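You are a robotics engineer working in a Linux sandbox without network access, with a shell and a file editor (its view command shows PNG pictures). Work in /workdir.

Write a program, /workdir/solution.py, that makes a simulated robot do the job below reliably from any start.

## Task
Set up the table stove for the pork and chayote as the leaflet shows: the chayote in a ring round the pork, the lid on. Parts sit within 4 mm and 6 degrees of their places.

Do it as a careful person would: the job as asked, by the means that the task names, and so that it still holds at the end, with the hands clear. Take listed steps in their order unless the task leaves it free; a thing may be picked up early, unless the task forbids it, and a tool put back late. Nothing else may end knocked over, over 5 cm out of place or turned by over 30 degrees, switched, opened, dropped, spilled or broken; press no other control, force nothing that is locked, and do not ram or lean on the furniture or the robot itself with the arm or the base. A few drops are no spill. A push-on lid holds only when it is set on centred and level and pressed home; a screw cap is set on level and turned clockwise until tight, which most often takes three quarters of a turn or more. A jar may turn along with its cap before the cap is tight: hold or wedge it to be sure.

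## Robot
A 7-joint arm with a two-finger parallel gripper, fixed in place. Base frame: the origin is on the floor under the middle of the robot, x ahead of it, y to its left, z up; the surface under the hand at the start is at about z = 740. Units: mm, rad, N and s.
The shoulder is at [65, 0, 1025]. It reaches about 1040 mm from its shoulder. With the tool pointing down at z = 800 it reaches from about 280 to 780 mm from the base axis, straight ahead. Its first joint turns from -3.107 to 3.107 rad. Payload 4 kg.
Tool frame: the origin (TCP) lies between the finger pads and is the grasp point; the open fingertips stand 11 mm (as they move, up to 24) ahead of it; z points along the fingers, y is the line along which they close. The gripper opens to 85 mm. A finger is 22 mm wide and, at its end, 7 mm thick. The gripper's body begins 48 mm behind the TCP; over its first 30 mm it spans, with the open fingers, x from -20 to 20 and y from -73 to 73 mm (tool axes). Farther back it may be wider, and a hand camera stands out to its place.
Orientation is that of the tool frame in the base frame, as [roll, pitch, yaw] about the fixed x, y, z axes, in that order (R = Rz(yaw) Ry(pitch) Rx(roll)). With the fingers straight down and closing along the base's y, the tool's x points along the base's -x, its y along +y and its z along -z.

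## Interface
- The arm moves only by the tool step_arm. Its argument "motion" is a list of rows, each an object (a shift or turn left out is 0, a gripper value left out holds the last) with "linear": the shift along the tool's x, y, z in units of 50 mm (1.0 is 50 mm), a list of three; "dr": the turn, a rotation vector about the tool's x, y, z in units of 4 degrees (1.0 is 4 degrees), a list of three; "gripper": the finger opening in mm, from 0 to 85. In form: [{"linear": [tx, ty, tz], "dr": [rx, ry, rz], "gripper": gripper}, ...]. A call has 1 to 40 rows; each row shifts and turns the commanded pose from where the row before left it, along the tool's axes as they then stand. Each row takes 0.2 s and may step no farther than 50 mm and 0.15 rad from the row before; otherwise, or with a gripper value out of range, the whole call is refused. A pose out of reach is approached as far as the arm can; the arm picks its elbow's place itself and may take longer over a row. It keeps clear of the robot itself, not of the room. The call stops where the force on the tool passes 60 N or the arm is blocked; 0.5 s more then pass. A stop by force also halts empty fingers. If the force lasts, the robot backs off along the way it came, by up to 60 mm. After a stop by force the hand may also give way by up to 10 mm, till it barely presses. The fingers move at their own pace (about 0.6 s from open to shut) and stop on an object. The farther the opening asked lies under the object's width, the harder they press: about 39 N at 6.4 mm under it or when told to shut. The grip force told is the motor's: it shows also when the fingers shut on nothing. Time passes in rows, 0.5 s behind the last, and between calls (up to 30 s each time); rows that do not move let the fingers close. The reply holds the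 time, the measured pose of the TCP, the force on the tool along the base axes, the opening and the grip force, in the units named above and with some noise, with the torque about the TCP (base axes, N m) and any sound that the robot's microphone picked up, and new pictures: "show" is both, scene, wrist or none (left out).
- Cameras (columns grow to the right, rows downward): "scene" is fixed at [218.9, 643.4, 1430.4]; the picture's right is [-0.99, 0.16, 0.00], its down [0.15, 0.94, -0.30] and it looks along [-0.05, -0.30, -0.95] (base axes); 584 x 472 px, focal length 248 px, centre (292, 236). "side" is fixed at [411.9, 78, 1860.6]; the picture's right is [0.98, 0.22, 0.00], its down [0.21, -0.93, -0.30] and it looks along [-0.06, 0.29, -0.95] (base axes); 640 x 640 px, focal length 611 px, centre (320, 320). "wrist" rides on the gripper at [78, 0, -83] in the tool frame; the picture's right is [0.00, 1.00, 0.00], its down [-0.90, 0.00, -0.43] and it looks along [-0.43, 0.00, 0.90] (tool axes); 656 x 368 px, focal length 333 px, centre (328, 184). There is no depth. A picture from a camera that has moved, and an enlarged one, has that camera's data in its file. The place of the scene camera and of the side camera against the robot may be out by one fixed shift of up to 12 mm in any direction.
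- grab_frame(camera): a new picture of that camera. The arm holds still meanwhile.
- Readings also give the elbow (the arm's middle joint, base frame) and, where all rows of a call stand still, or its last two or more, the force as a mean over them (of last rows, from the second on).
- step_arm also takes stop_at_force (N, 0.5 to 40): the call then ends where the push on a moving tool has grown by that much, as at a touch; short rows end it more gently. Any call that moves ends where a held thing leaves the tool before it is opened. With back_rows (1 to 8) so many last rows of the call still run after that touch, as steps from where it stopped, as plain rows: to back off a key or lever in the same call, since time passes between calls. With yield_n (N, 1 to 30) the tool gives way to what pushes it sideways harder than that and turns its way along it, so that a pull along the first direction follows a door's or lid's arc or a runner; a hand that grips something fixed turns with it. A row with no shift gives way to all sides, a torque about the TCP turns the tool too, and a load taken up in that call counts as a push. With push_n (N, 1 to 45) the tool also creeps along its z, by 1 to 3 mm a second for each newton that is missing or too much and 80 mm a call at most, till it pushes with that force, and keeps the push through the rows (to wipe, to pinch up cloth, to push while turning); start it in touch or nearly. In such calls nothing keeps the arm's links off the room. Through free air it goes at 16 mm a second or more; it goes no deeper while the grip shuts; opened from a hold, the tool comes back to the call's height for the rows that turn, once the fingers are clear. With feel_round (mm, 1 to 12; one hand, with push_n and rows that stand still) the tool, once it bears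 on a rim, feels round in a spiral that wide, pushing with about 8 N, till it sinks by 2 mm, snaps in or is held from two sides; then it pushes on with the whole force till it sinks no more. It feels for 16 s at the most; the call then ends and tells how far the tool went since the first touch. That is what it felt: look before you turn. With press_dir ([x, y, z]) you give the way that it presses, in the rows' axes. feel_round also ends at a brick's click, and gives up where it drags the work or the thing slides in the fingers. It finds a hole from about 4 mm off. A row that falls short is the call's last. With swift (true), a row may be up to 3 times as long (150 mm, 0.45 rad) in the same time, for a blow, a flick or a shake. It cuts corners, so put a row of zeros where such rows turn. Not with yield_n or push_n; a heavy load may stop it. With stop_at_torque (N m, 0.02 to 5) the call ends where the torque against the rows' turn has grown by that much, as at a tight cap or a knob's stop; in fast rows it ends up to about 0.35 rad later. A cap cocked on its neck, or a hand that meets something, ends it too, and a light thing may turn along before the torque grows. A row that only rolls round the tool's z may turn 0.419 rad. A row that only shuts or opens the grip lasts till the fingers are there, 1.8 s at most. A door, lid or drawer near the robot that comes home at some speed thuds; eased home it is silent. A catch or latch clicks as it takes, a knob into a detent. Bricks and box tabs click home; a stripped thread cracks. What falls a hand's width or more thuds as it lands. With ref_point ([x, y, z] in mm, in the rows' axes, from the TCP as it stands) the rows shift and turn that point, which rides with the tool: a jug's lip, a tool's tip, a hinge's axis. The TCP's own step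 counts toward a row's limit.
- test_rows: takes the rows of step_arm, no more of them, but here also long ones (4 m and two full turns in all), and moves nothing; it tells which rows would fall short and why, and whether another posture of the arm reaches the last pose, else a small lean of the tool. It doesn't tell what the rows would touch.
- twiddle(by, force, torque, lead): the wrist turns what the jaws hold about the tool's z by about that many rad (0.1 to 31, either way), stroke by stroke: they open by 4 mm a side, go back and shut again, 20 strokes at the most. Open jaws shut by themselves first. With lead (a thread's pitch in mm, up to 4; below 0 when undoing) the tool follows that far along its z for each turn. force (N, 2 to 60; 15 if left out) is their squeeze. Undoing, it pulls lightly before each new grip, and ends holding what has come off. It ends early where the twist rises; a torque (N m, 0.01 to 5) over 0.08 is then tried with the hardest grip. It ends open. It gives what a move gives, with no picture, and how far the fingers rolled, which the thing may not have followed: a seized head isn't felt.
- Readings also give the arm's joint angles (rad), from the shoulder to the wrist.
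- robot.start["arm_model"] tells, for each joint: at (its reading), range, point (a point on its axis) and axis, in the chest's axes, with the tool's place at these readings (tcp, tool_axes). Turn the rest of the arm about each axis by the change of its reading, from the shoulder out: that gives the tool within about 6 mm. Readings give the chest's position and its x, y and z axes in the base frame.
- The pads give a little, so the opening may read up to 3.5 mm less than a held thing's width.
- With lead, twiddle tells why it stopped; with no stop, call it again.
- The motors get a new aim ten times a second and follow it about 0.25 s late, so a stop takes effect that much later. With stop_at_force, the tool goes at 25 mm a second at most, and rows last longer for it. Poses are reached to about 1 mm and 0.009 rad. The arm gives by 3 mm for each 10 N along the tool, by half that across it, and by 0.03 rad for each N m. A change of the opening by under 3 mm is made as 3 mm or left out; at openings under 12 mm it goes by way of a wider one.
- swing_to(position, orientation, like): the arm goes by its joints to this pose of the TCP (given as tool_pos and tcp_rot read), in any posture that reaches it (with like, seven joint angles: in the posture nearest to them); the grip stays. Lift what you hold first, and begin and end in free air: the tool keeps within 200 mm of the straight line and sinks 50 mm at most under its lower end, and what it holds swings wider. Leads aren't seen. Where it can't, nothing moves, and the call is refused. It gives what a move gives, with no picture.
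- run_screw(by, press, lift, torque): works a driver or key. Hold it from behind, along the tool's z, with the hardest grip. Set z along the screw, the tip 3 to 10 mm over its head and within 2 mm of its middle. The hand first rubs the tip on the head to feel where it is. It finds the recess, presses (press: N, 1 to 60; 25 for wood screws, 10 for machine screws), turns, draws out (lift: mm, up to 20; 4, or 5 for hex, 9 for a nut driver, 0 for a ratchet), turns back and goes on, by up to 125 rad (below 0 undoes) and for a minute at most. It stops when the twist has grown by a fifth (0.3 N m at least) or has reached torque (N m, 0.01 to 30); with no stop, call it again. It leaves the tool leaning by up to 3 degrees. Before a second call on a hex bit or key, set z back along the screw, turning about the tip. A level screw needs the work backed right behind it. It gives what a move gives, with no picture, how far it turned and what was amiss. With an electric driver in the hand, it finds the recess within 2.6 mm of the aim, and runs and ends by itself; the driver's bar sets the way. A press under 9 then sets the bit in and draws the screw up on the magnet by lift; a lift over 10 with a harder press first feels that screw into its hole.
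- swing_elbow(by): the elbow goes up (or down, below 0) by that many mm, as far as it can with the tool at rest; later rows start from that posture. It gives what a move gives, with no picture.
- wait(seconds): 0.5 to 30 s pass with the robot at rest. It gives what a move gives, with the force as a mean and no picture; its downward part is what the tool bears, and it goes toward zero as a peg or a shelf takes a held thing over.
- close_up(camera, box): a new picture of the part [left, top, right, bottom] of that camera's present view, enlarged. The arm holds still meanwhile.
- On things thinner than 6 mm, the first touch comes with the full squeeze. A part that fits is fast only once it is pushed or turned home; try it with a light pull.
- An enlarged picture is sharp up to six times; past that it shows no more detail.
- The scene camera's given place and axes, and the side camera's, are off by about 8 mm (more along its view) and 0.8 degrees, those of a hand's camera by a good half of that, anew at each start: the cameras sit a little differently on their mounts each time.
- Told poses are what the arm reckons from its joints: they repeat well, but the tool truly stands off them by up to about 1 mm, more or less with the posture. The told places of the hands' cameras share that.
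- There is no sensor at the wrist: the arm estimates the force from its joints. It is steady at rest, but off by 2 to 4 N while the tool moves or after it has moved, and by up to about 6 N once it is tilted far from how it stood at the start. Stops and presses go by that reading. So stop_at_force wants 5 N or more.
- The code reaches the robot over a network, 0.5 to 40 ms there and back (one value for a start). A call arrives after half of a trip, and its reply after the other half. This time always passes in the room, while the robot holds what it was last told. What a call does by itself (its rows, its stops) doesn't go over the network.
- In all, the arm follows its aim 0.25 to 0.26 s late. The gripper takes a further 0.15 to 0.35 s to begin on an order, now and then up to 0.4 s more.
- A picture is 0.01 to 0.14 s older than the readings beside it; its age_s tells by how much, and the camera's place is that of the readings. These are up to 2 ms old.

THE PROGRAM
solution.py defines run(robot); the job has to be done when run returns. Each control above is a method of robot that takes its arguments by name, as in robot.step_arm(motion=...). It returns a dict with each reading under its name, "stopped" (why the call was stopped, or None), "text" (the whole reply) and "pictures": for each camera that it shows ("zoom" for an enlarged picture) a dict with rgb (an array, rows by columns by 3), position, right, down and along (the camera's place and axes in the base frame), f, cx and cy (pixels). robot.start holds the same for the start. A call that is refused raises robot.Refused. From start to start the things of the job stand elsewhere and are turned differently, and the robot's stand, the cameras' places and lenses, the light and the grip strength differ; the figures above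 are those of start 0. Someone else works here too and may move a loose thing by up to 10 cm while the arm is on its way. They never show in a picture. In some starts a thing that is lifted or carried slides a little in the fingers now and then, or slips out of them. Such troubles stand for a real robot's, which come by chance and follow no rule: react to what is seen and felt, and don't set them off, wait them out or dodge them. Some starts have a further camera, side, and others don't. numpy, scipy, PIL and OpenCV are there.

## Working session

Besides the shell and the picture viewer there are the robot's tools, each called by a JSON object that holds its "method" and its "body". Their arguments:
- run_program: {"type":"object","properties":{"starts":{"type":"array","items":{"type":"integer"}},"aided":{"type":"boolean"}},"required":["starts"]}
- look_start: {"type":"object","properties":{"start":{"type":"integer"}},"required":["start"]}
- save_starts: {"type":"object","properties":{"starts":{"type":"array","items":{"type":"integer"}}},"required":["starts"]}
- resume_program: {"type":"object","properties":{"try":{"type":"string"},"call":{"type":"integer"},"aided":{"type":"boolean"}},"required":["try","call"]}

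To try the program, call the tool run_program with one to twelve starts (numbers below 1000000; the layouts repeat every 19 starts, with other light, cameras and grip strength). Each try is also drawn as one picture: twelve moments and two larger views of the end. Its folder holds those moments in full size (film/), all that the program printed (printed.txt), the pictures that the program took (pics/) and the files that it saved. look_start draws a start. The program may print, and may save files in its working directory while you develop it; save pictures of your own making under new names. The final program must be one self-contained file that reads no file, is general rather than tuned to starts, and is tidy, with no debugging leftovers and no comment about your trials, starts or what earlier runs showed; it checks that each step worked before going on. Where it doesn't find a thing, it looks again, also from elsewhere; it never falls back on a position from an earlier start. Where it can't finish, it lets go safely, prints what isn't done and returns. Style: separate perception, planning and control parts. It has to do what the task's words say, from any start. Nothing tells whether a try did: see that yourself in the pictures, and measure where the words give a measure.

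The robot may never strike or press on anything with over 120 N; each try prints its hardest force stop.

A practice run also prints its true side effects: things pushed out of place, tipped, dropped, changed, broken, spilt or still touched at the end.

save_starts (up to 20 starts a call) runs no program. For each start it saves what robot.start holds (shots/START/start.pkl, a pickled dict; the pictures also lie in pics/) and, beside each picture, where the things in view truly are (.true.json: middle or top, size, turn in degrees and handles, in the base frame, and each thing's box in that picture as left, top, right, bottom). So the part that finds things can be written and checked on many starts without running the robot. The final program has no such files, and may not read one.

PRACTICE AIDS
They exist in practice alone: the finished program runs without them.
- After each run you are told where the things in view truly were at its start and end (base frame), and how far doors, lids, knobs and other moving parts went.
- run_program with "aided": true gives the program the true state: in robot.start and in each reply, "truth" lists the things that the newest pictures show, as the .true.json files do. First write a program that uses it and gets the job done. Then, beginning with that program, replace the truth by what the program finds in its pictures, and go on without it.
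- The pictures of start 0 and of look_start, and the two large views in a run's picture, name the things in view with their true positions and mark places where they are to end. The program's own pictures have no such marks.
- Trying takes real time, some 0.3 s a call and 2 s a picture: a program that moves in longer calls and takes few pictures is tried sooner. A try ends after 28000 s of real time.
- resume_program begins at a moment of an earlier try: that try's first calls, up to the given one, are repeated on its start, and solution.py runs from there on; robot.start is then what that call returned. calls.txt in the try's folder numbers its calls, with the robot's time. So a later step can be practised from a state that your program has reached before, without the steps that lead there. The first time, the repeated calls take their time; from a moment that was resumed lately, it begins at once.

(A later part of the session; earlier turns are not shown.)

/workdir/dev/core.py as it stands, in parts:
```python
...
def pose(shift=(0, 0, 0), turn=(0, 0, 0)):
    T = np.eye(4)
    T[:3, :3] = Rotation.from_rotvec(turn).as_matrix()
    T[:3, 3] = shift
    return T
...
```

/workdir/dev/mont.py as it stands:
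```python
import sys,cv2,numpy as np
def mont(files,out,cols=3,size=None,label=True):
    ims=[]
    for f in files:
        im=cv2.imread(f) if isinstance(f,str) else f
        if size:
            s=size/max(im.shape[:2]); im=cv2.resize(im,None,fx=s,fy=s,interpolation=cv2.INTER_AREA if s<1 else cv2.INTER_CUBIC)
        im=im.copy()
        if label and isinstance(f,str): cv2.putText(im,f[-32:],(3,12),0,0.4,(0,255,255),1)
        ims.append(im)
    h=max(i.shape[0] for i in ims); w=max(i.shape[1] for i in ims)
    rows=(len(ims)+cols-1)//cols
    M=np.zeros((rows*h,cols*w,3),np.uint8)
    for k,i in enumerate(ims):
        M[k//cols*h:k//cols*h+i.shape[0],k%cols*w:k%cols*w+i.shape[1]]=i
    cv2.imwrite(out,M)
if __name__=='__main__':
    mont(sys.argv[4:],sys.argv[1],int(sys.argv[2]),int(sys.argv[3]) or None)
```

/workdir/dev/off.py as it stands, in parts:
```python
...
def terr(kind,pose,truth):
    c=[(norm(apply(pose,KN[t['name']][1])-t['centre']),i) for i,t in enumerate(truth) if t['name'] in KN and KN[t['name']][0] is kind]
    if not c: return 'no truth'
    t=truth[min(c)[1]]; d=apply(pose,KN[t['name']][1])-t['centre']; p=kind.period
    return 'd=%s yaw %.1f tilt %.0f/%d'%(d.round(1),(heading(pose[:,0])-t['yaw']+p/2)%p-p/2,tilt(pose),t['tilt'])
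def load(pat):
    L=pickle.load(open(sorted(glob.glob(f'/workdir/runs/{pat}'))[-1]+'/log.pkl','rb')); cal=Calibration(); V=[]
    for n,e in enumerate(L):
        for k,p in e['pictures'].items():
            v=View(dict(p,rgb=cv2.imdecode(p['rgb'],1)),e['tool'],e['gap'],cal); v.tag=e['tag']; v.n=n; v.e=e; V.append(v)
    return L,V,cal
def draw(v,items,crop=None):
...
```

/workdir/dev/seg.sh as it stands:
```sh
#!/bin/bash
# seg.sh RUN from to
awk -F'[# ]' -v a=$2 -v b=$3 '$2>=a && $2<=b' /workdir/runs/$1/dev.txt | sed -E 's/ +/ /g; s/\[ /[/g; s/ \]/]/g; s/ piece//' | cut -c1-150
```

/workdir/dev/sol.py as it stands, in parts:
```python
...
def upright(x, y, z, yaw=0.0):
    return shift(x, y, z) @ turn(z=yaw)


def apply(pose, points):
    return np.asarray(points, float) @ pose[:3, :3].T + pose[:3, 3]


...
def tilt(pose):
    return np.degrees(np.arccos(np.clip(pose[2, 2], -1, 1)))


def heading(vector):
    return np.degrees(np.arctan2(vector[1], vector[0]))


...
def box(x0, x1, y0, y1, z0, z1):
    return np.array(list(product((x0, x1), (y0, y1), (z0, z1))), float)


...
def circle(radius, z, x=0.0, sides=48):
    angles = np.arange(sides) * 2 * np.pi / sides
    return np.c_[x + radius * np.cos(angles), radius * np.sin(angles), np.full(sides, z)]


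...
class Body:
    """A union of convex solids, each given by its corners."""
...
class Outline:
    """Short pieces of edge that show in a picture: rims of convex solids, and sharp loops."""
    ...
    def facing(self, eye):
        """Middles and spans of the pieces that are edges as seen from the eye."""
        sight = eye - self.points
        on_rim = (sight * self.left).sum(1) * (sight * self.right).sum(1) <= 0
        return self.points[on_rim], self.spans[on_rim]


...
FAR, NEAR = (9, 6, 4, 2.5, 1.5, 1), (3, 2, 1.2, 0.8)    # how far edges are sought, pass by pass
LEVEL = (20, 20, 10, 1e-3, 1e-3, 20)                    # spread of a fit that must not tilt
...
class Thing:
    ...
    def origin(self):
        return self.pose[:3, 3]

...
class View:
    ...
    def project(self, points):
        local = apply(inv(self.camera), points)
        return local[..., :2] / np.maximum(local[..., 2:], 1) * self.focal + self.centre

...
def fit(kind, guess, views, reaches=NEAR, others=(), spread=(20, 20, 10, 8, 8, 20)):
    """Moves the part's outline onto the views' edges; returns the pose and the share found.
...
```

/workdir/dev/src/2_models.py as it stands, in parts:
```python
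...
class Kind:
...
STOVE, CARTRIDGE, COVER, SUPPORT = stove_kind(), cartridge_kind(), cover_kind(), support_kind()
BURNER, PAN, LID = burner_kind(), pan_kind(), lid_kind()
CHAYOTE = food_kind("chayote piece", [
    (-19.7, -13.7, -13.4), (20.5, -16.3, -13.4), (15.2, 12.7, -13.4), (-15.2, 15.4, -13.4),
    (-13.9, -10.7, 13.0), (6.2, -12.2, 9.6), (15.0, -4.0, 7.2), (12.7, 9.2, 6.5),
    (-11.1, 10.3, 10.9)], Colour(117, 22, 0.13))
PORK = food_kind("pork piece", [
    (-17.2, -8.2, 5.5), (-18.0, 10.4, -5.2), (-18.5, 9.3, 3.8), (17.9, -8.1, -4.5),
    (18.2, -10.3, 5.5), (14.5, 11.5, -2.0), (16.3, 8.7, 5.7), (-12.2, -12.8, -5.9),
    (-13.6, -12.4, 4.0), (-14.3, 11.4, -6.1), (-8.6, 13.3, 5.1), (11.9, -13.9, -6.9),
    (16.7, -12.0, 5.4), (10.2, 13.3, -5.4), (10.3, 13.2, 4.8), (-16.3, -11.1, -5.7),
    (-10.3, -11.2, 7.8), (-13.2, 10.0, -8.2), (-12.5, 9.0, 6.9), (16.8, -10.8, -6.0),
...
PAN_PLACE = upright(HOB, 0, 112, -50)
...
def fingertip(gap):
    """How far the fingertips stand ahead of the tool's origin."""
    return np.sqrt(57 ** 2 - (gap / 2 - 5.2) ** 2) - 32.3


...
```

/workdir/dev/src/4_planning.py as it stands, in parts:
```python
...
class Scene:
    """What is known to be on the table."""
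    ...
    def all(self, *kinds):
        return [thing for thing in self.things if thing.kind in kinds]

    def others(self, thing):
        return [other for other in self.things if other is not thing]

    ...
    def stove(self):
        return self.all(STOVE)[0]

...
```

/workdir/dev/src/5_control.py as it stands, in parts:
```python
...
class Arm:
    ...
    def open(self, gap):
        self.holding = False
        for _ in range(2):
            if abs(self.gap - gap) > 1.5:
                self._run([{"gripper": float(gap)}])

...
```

```bash
cd /workdir/dev; ./seg.sh 016_start14 195 262; echo; ./seg.sh 016_start14 520 650 | grep -E "TRANS|put ch|set_d|=>|close"; echo; ./seg.sh 016_start16 198 240; grep -h fit_camera ../runs/01[56]_start14/dev.txt; python - <<'EOF'
from off import *
for pat in ('016_start14','016_start16'):
    L=pickle.load(open(f'/workdir/runs/{pat}/log.pkl','rb')); last={}
    for i,e in enumerate(L):
        for t in e.get('truth') or []:
            if t['name'] in('table stove','small deep pan'):
                v=(t['centre'],t['yaw'])
                if last.get(t['name'])!=v: print(i,t['name'][-5:],v,end='; ')
                last[t['name']]=v
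    print()
EOF
```

```text
#200 inspect pan [75] [131.1 853.8 748.7] y-43.4 t1.3 ERR [0.5 2.6 -0.5] yaw -0.4 tilt 1/0
#200 TRANSFER pan cost 3.5/1.1 w 3.5 open 26 lean 9/9 reach 707/630 [49.7 -97.5 58.3] 55.0
#204 glance pan 0.74 [2.2 -1.2 1.2 -0. -1.8 -0.3]
#206 glance pan 0.81 [1.9 -0.8 0.9 0.5 -1.4 -0.2]
#207 close 0.0 -> 2.9 36.0
#210 glance pan 0.87 [1.6 0.1 1.3 1.7 -0. -0.4]
#210 put change [-1. 0.1 0.2 0.5 0.6 0.] hold ERR [0.6 1.4 -4.] yaw 0.4 tilt 1/3
#212 set_down [-0.1 -0.6 -1.7] 2.9 35.7 [-0.4, -0.5, -4.5]
#222 !! NOT standing stove 0.59 [0.9 -0.1 4.3 -0. 0. -0.4]
#234 !! stove [427.7 594.8 742.9] y-44.8 t0.0
#234 inspect pan [73] [393.4 629.5 855.6] y-95.2 t0.0 ERR [3.2 -0.4 3.6] yaw -0.2 tilt 0/0
#234 => misfit 4.3 0.6 [1.7 3.2 3.5] ERR [3.2 -0.4 3.6] yaw -0.2 tilt 0/0 [73] 
#240 find_food chayote 0.72 [200.5 454.6 762.6] y44.8 t0.0 ERR [0.5 1.6 -1.4] yaw -0.2 tilt 0/0
#240 inspect chayote [72, 71] [165.8 489.2 762.5] y52.6 t0.0 ERR [-0.2 1.2 -1.5] yaw -0.4 tilt 0/0
#240 TRANSFER chayote cost 6.5/0.0 w 26.5 open 38 lean 5/17 reach 519/703 [-0.9 1.6 19.6] 55.0
#244 glance chayote 0.85 [-1. -0.3 -0.1 1.8 0.2 -0.4]
#246 glance chayote 0.78 [-1.5 -0.6 -0.2 -3.9 -0.9 3.7]
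#247 close 22.2 -> 25.6 18.2
#250 glance chayote 0.82 [-1. -1.5 0.8 -0.4 -0.4 3.4]
#250 put change [1.2 -0.1 0.2 -0.2 0.1 -0.2] hold ERR [0.1 0.9 -1.4] yaw -0.5 tilt 12/11
#252 set_down [-0.2 0.1 -0.] 25.6 17.5 [1.0, -0.1, -0.4]
#261 !! NOT standing pan 0.57 [-1.6 -2.5 -2.9 -0. 0. 0.2]

#528 => misfit 1.8 3.1 [-0.7 -1.4 -2.6] ERR [0.7 2.2 0.2] yaw 0.5 tilt 2/0 [78, 86, 86, 64, 76, 75, 74, 77] 
#534 TRANSFER pork cost 6.6/2.9 w 35.8 open 47 lean 7/10 reach 504/703 [-0.6 2.9 24.1] 55.0
#541 close 31.5 -> 34.0 8.7
#544 put change [-0.8 -0.1 -0.6 -0.2 -0.2 -0.2] hold ERR [-0.3 -0.3 -2.4] yaw 1.0 tilt 3/3
#546 set_down [0. -0.6 0.5] 34.0 8.4 [-0.3, 0.0, 0.1]
#555 => misfit 3.9 1.3 [2.8 1.2 -3.5] ERR [0.1 0.9 -1.] yaw -0.2 tilt 0/0 [86, 92, 89, 81, 75, 90, 87, 86, 86] 
#561 TRANSFER pork cost 6.9/2.9 w 35.8 open 47 lean 15/15 reach 674/675 [-0.8 5.5 20.5] 55.0
#568 close 31.3 -> 34.0 10.2
#571 put change [0.3 0.1 0.3 0.2 -0.1 0.] hold ERR [0.1 0.4 -1.] yaw -1.0 tilt 0/1
#573 set_down [0.1 -0.4 -0.1] 34.0 10.5 [-1.1, -0.2, 1.1]
#582 => misfit 4.0 0.5 [2.3 -2.5 -3.3] ERR [0.2 1.2 -0.8] yaw -1.4 tilt 0/0 [84, 91, 87, 77, 74, 87, 76, 80, 83] 
#588 TRANSFER pork cost 9.0/5.4 w 35.8 open 42 lean 15/15 reach 677/675 [-0.9 6.2 23.4] 55.0
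#594 close 31.3 -> 34.0 11.4
#597 put change [0.3 -0. -1.2 -0.1 0.1 0.2] hold ERR [0.4 1.1 -0.8] yaw -0.5 tilt 0/0
#599 set_down [-0. 0.1 1.] 34.0 10.1 [-0.3, -1.0, 0.7]
#608 => misfit 3.0 0.4 [-0.1 2.3 -3.2] ERR [0.4 1.1 -0.6] yaw -1.3 tilt 0/0 [75, 87, 84, 74, 69, 83, 71, 76, 79] 
#615 TRANSFER pork cost 6.5/1.0 w 35.8 open 47 lean 0/8 reach 489/683 [-0.3 -0. 21.3] 55.0
#622 close 31.5 -> 33.7 9.8
#626 put change [-1.6 -0.6 0.5 0.2 -0.4 0.2] hold ERR [-44.3 -16. 59.8] yaw 119.7 tilt 8/0
#628 set_down [-0.2 -0. 0.8] 33.7 9.7 [-1.0, -1.5, 0.2]
#637 => misfit 2.5 1.1 [-1.1 0.4 -3.4] ERR [-42.5 -8.5 -0.8] yaw 118.1 tilt 0/0 [79, 91, 84, 71, 67, 80, 84, 79, 76, 66] 

#198 stands stove 0.82 [0.3 -0.3 0.3 -0. 0. -0.2]
#198 inspect burner head [72] [578. 300.3 819.8] y75.6 t0.0 ERR [-0. -0.7 -0.2] yaw -0.4 tilt 0/0
#198 => misfit 0.4 0.0 [-0. 0.4 -0.3] ERR [-0. -0.7 -0.2] yaw -0.4 tilt 0/0 [72] 
#204 inspect pan [57] [570.6 653.5 749.1] y-110.2 t1.0 ERR [-129.2 36.7 0.3] yaw 170.8 tilt 1/0
#204 TRANSFER pan cost 3.8/1.8 w 3.5 open 26 lean 8/9 reach 701/514 [77.4 -77.4 58.3] 55.0
#208 glance pan 0.81 [0.9 -0.5 1.2 0.5 -0.4 -0.6]
#210 glance pan 0.78 [1.6 1.3 0.1 1.2 -0.7 2.8]
#210 !! transfer raised Moved() None None None
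#218 inspect pan [59] [570.3 653.1 749.4] y-110.5 t1.1 ERR [-129.4 36.7 0.5] yaw 170.5 tilt 1/0
#218 TRANSFER pan cost 6.2/3.8 w 3.5 open 26 lean 8/9 reach 701/514 [77.4 -77.4 58.3] 55.0
#221 glance pan 0.54 [-0.8 0.5 -0.3 -0.1 1.4 1.4]
#223 glance pan 0.76 [-2.3 1.4 -0.3 1.7 1.8 -2.1]
#224 close 0.0 -> 4.8 41.8
#227 glance pan 0.82 [0.5 -1.2 -0.1 0.3 0.4 -1.8]
#227 put change [4.3 -0.5 -0.4 -1. 0.3 -2.1] hold ERR [-92.1 97.3 -4.7] yaw 169.3 tilt 2/3
#229 set_down [1. 0.2 -0.4] 4.8 42.2 [-0.7, -2.1, 0.7]
#238 stands stove 0.62 [0.8 0.4 0.7 -0. 0. 0.]
#238 inspect pan [56] [578.5 299.6 852.7] y-139.5 t0.0 ERR [-96.3 93. 0.7] yaw 169.5 tilt 0/0
#238 => misfit 1.1 0.2 [-0.4 1.1 0.7] ERR [-96.3 93. 0.7] yaw 169.5 tilt 0/0 [56] 
#38 fit_camera 1 [-1.24, 3.84, -0.27, -0.02, 0.01, 0.31] [426.4 596.  741.5] y-44.4 t0.4 ERR [1.3 0.8 1.4] yaw 0.6 tilt 0/0
#38 fit_camera 1 [-1.24, 3.81, -0.26, -0.03, 0.01, 0.33] [426.4 596.  741.5] y-44.4 t0.4 ERR [1.3 0.8 1.4] yaw 0.6 tilt 0/0
#81 fit_camera 18 [0.02, 2.1, 1.45, -0.23, -0.26, 0.58] [426.1 596.4 740.2] y-44.6 t0.2 ERR [1.1 1.3 0.2] yaw 0.4 tilt 0/0
#38 fit_camera 1 [-1.37, 4.62, -0.81, 0.06, 0.02, 0.34] [426.1 595.6 742.2] y-44.4 t0.0 ERR [1.2 0.6 2.2] yaw 0.6 tilt 0/0
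#38 fit_camera 1 [-1.31, 4.62, -0.76, 0.07, 0.01, 0.36] [426.  595.6 742.1] y-44.4 t0.0 ERR [1.2 0.6 2.1] yaw 0.6 tilt 0/0
#81 fit_camera 18 [0.05, 1.94, 1.55, -0.25, -0.27, 0.58] [426.  596.3 740.1] y-44.6 t0.0 ERR [1.1 1.3 0.1] yaw 0.4 tilt 0/0
0 stove ([420.0, 590.0, 784.0], -45.0); 0 p pan ([85.0, 802.0, 781.0], -43.0); 100 stove ([421.0, 589.0, 784.0], -45.0); 207 p pan ([86.0, 802.0, 782.0], -44.0); 208 p pan ([85.0, 797.0, 838.0], -44.0); 209 p pan ([317.0, 635.0, 941.0], -95.0); 210 p pan ([317.0, 635.0, 942.0], -95.0); 211 p pan ([323.0, 635.0, 908.0], -95.0); 212 p pan ([322.0, 634.0, 885.0], -95.0); 213 p pan ([323.0, 636.0, 883.0], -95.0); 
0 stove ([571.0, 251.0, 784.0], -90.0); 0 p pan ([637.0, 640.0, 781.0], 79.0); 100 stove ([571.0, 250.0, 784.0], -90.0); 224 p pan ([636.0, 639.0, 783.0], 78.0); 225 p pan ([632.0, 636.0, 839.0], 78.0); 226 p pan ([622.0, 258.0, 944.0], 49.0); 228 p pan ([629.0, 257.0, 909.0], 51.0); 229 p pan ([631.0, 258.0, 887.0], 51.0); 230 p pan ([631.0, 258.0, 883.0], 51.0); 
```

```bash
cd /workdir/dev; cat >> off.py <<'EOF'
KINDS={k.name:k for k in (STOVE,CARTRIDGE,COVER,SUPPORT,BURNER,PAN,LID,CHAYOTE,PORK)}
def scene_at(L,n,cal=None):
    while 'scene' not in L[n]: n-=1
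    sc=Scene(); sc.things=[Thing(KINDS[k],p,pl) for k,p,pl in L[n]['scene']]; sc.level_spots=L[n]['spots']
    if cal is not None: cal.seat,cal.gains=L[n]['cal']
    return sc
def ps(p): return 'None' if p is None else '%s y%.1f t%.1f'%(p[:3,3].round(1),heading(p[:,0]),tilt(p))
def nearest(sc,kind,p): return min(sc.all(kind),key=lambda t:norm(t.origin[:len(p)]-p))
EOF
python - <<'EOF'
from off import *
L,V,cal=load('016_start14')
for i in range(97,103): print(i,L[i]['call'],L[i]['kw'],L[i].get('ft_force'),L[i].get('finger_gap'),L[i].get('tool_pos'))
sc=scene_at(L,216,cal); pan=sc.all(PAN)[0]; vs=[v for v in V if 216<v.n<=222]; print(ps(pan.pose),len(vs))
for re in (NEAR,FAR,(5,3)+NEAR):
  for g in (pan.pose,sc.stove.pose@PAN_PLACE):
    for sp in (LEVEL,(20,20,.01,.01,.01,20)):
        p,s=fit(PAN,upright(*g[:3,3],heading(g[:,0])),vs,re,sc.others(pan),sp); print(len(re),sp[2],ps(p),'%.3f'%s)
sc=scene_at(L,656); print(sc.level_spots)
ims=[draw(v,[(PAN,p)],328) for v in vs[:2]]
t=nearest(sc,PORK,(268,328)); ims+=[draw(v,[(PORK,t.pose)]) for v in V if 650<v.n<=656][1:2]
L,V,cal=load('016_start15'); sc=scene_at(L,122,cal)
for t in sc.things: print(t.kind.name,ps(t.pose),terr(t.kind,t.pose,L[0]['truth']))
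t=sc.all(COVER)[0]
cv2.imwrite('/tmp/a.png',np.vstack([np.hstack([cv2.resize(i,(w,368)) for i,w in zip(ims,(328,328,656))]),np.hstack([cv2.resize(draw(v,[(o.kind,o.pose) for o in sc.things]),(656,368)) for v in V if 118<v.n<=122])]))
EOF
```

```text
97 step_arm {'motion': 9, 'stop_at_force': 7.0} [-0.5, -0.5, -1.6] 65.2 [502.9, 536.1, 819.8]
98 step_arm {'motion': 13, 'stop_at_force': 8} [-0.7, 0.2, 0.2] 65.2 [503.0, 535.4, 798.1]
99 step_arm {'motion': 5, 'stop_at_force': 8} [-0.6, 0.0, 0.2] 65.2 [502.9, 535.6, 797.7]
100 step_arm {'motion': 1} [-2.1, 1.1, 0.1] 72.4 [502.5, 536.1, 797.0]
101 step_arm {'motion': 6} [1.6, -0.2, 0.0] 72.4 [508.0, 531.7, 852.4]
102 step_arm {'motion': 7} [0.9, -1.1, -1.1] 72.4 [481.2, 503.1, 1029.9]
[390.  630.9 850. ] y-94.5 t0.2 3
4 10 [391.5 631.  852.8] y-95.0 t0.0 0.725
4 0.01 [391.  632.6 850. ] y-94.7 t0.0 0.615
4 10 [391.6 630.9 852.8] y-95.0 t0.0 0.729
4 0.01 [391.5 631.3 852.1] y-95.0 t0.0 0.704
6 10 [391.5 630.9 852.8] y-95.0 t0.0 0.728
6 0.01 [391.8 632.3 850. ] y-94.7 t0.0 0.569
6 10 [391.5 630.9 852.8] y-95.0 t0.0 0.726
6 0.01 [391.6 631.2 852.1] y-95.0 t0.0 0.708
6 10 [391.6 630.9 852.8] y-95.0 t0.0 0.727
6 0.01 [391.6 632.4 850. ] y-94.7 t0.0 0.581
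6 10 [391.6 630.9 852.8] y-95.1 t0.0 0.726
6 0.01 [391.6 631.2 852.1] y-95.0 t0.0 0.707
[array([479.2, 245.9, 750.1]), array([747.9, 256.1, 750.1])]
stove [559.5  48.9 741.6] y-91.8 t0.0 d=[-0.5 -1.9  1.6] yaw 0.2 tilt 0/0
pan [574.3 400.8 749.9] y172.8 t1.3 d=[-0.5 -1.5  0.2] yaw -0.2 tilt 1/0
cartridge cover [ 337.  -448.4  749.3] y28.9 t5.7 d=[-0.9  0.   1.1] yaw -0.1 tilt 6/5
lid [ 560.3 -238.2  751.5] y-18.3 t0.1 no truth
pan support [ 360.2 -215.   752.1] y89.9 t0.1 d=[-0.8  0.   2.1] yaw -0.1 tilt 0/0
gas cartridge [556.  -46.3 785.6] y-91.9 t0.0 d=[ 206.  -358.3    2.6] yaw 0.1 tilt 0/2
burner head [ 478.6 -428.6  750.6] y-3.7 t4.7 d=[-1.6  0.1  0.6] yaw 0.3 tilt 5/0
chayote piece [265.6  34.4 761.8] y-82.4 t26.5 d=[ 0.6 -0.6  2.8] yaw 0.6 tilt 27/27
chayote piece [246.2 -93.1 756.5] y-93.9 t96.7 d=[ 0.2 -0.1  3.5] yaw 0.1 tilt 97/97
chayote piece [311.9 177.  766.6] y7.9 t0.0 d=[-0.1 -1.   2.6] yaw -0.1 tilt 0/0
chayote piece [375.4  30.9 766.4] y0.6 t0.0 d=[-0.6 -0.1  2.4] yaw 0.6 tilt 0/0
chayote piece [375.4  79.6 766.5] y8.1 t0.0 d=[-0.6 -0.4  2.5] yaw 0.1 tilt 0/0
pork piece [375.3 -18.4 760.9] y-8.2 t0.0 d=[-0.7 -0.4  1.9] yaw -0.2 tilt 0/0
chayote piece [375.7 176.9 766.6] y-0.2 t0.0 d=[-0.3 -1.1  2.6] yaw -0.2 tilt 0/0
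chayote piece [375.7 128.3 766.5] y-7.6 t0.0 d=[-0.3 -0.7  2.5] yaw 0.4 tilt 0/0
chayote piece [304.  103.1 766.4] y112.5 t0.0 d=[-0.  -0.9  2.4] yaw 0.5 tilt 0/0
pork piece [311.5 -18.2 760.9] y0.4 t0.0 d=[-0.5 -0.2  1.9] yaw 0.4 tilt 0/0
pork piece [342.7 -92.  761.1] y-89.9 t0.0 d=[ 30.7 -74.    2.1] yaw -89.9 tilt 0/0
```

View /tmp/a.png

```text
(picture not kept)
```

```bash
cd /workdir/dev
cat > fg.py <<'EOF'
from off import *
D=[]
for pat in ('015_start1','016_start14','016_start15','016_start16','016_start8'):
    L,V,cal=load(pat); n0=[i for i,e in enumerate(L) if e['tag']=='inspect'][0]-1; scene_at(L,n0,cal)
    D.append((pat,[v for v in V if 0<v.n<=38]))
def make(P,gap):
    s=[box(-P['x'],P['x'],sg*(gap/2+P['y0']),sg*(gap/2+P['y1']),P['z0'],P['z1']) for sg in (-1,1)]
    loops=[np.array([(P['x'],sg*(gap/2+y),z) for y,z in ((P['y0'],P['z0']),(P['y1'],P['z0']),(P['y1'],P['z1']),(P['y0'],P['z1']))]) for sg in (-1,1)]
    return Kind('pads',Body(s),Outline(s,loops,2),0)
P=dict(x=11,y0=0,y1=4,z0=fingertip(85)-37.5,z1=fingertip(85))
ims=[]
for pat,vs in D[:4]:
    v=vs[0]; med=np.median([w.rgb for w in vs],0).astype(np.uint8)[...,::-1]; print(pat,v.gap,v.focal)
    big=cv2.resize(med,None,fx=4,fy=4,interpolation=cv2.INTER_CUBIC); k=make(P,v.gap); eye=apply(inv(v.tool),v.eye); p,_=k.outline.facing(eye)
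    for u in (v.project(apply(v.tool,p))+.5)*4-.5: cv2.circle(big,tuple(np.round(u).astype(int)),1,(0,0,255),-1)
    ims.append(np.hstack([big[285*4:,168*4:250*4],big[406*4:488*4,:0].reshape(0,0,3) if 0 else big[285*4:,410*4:492*4]]))
cv2.imwrite('/tmp/a.png',np.vstack([np.hstack(ims[:2]),np.hstack(ims[2:])]))
EOF
python fg.py
```

```text
Traceback (most recent call last):
  File "/workdir/dev/fg.py", line 13, in <module>
    v=vs[0]; med=np.median([w.rgb for w in vs],0).astype(np.uint8)[...,::-1]; print(pat,v.gap,v.focal)
                                                                                        ^^^^^
AttributeError: 'View' object has no attribute 'gap'
```

View /tmp/a.png

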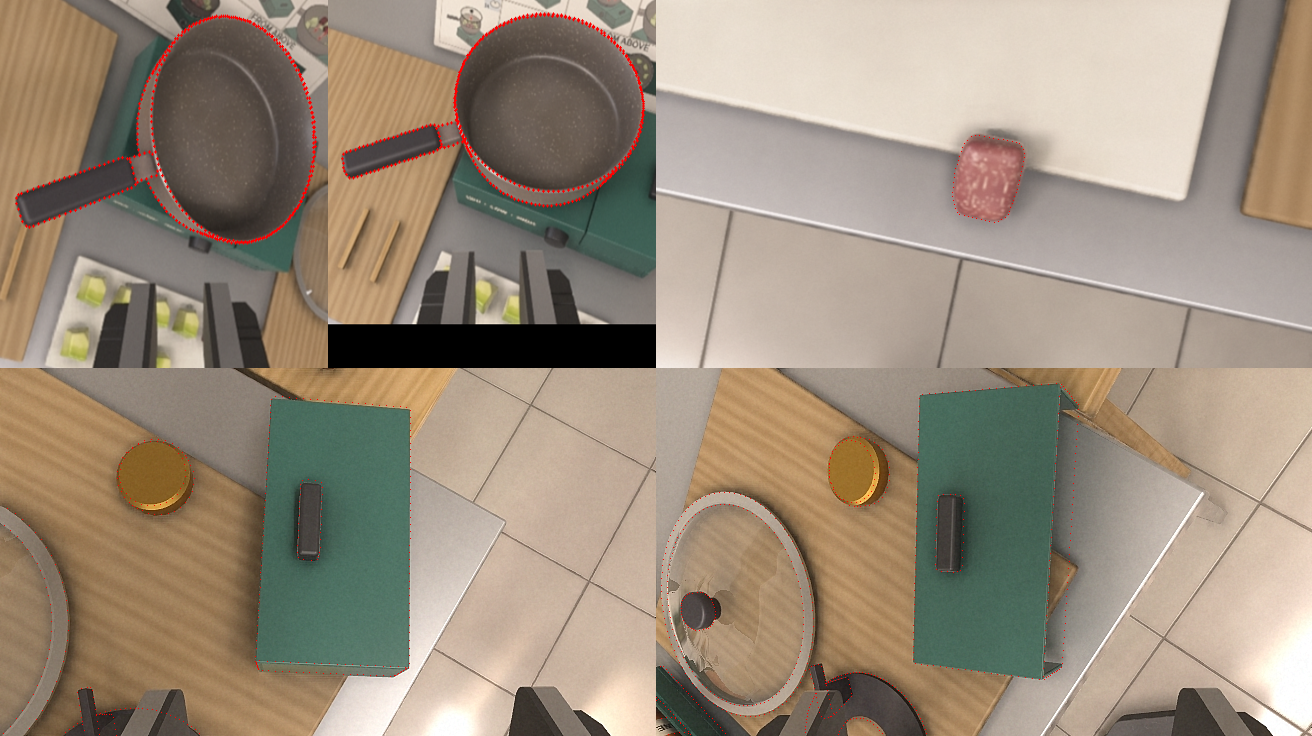

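```bash
cd /workdir/dev; wc -l src/*; ls /workdir /workdir/dev
```

```text
  172 src/1_geometry.py
  191 src/2_models.py
  429 src/3_perception.py
  390 src/4_planning.py
  428 src/5_control.py
  180 src/6_job.py
 1790 total
/workdir:
dev
pics
runs
shots
solution.py
start0

/workdir/dev:
above.png
b1.py
b2.py
base.py
build.py
core.py
ed.py
fa.py
fb.py
fg.py
food.npz
food2.npz
leaf.png
leafr.png
lib.py
logwrap.py
m1.py
m2.py
m3.py
measure.py
mont.py
off.py
p1.py
p2.py
p3.py
prof.py
rep.py
rep.sh
seg.sh
sol.py
src
stitch.py
t1.py
trace.py
x_survey.py
```

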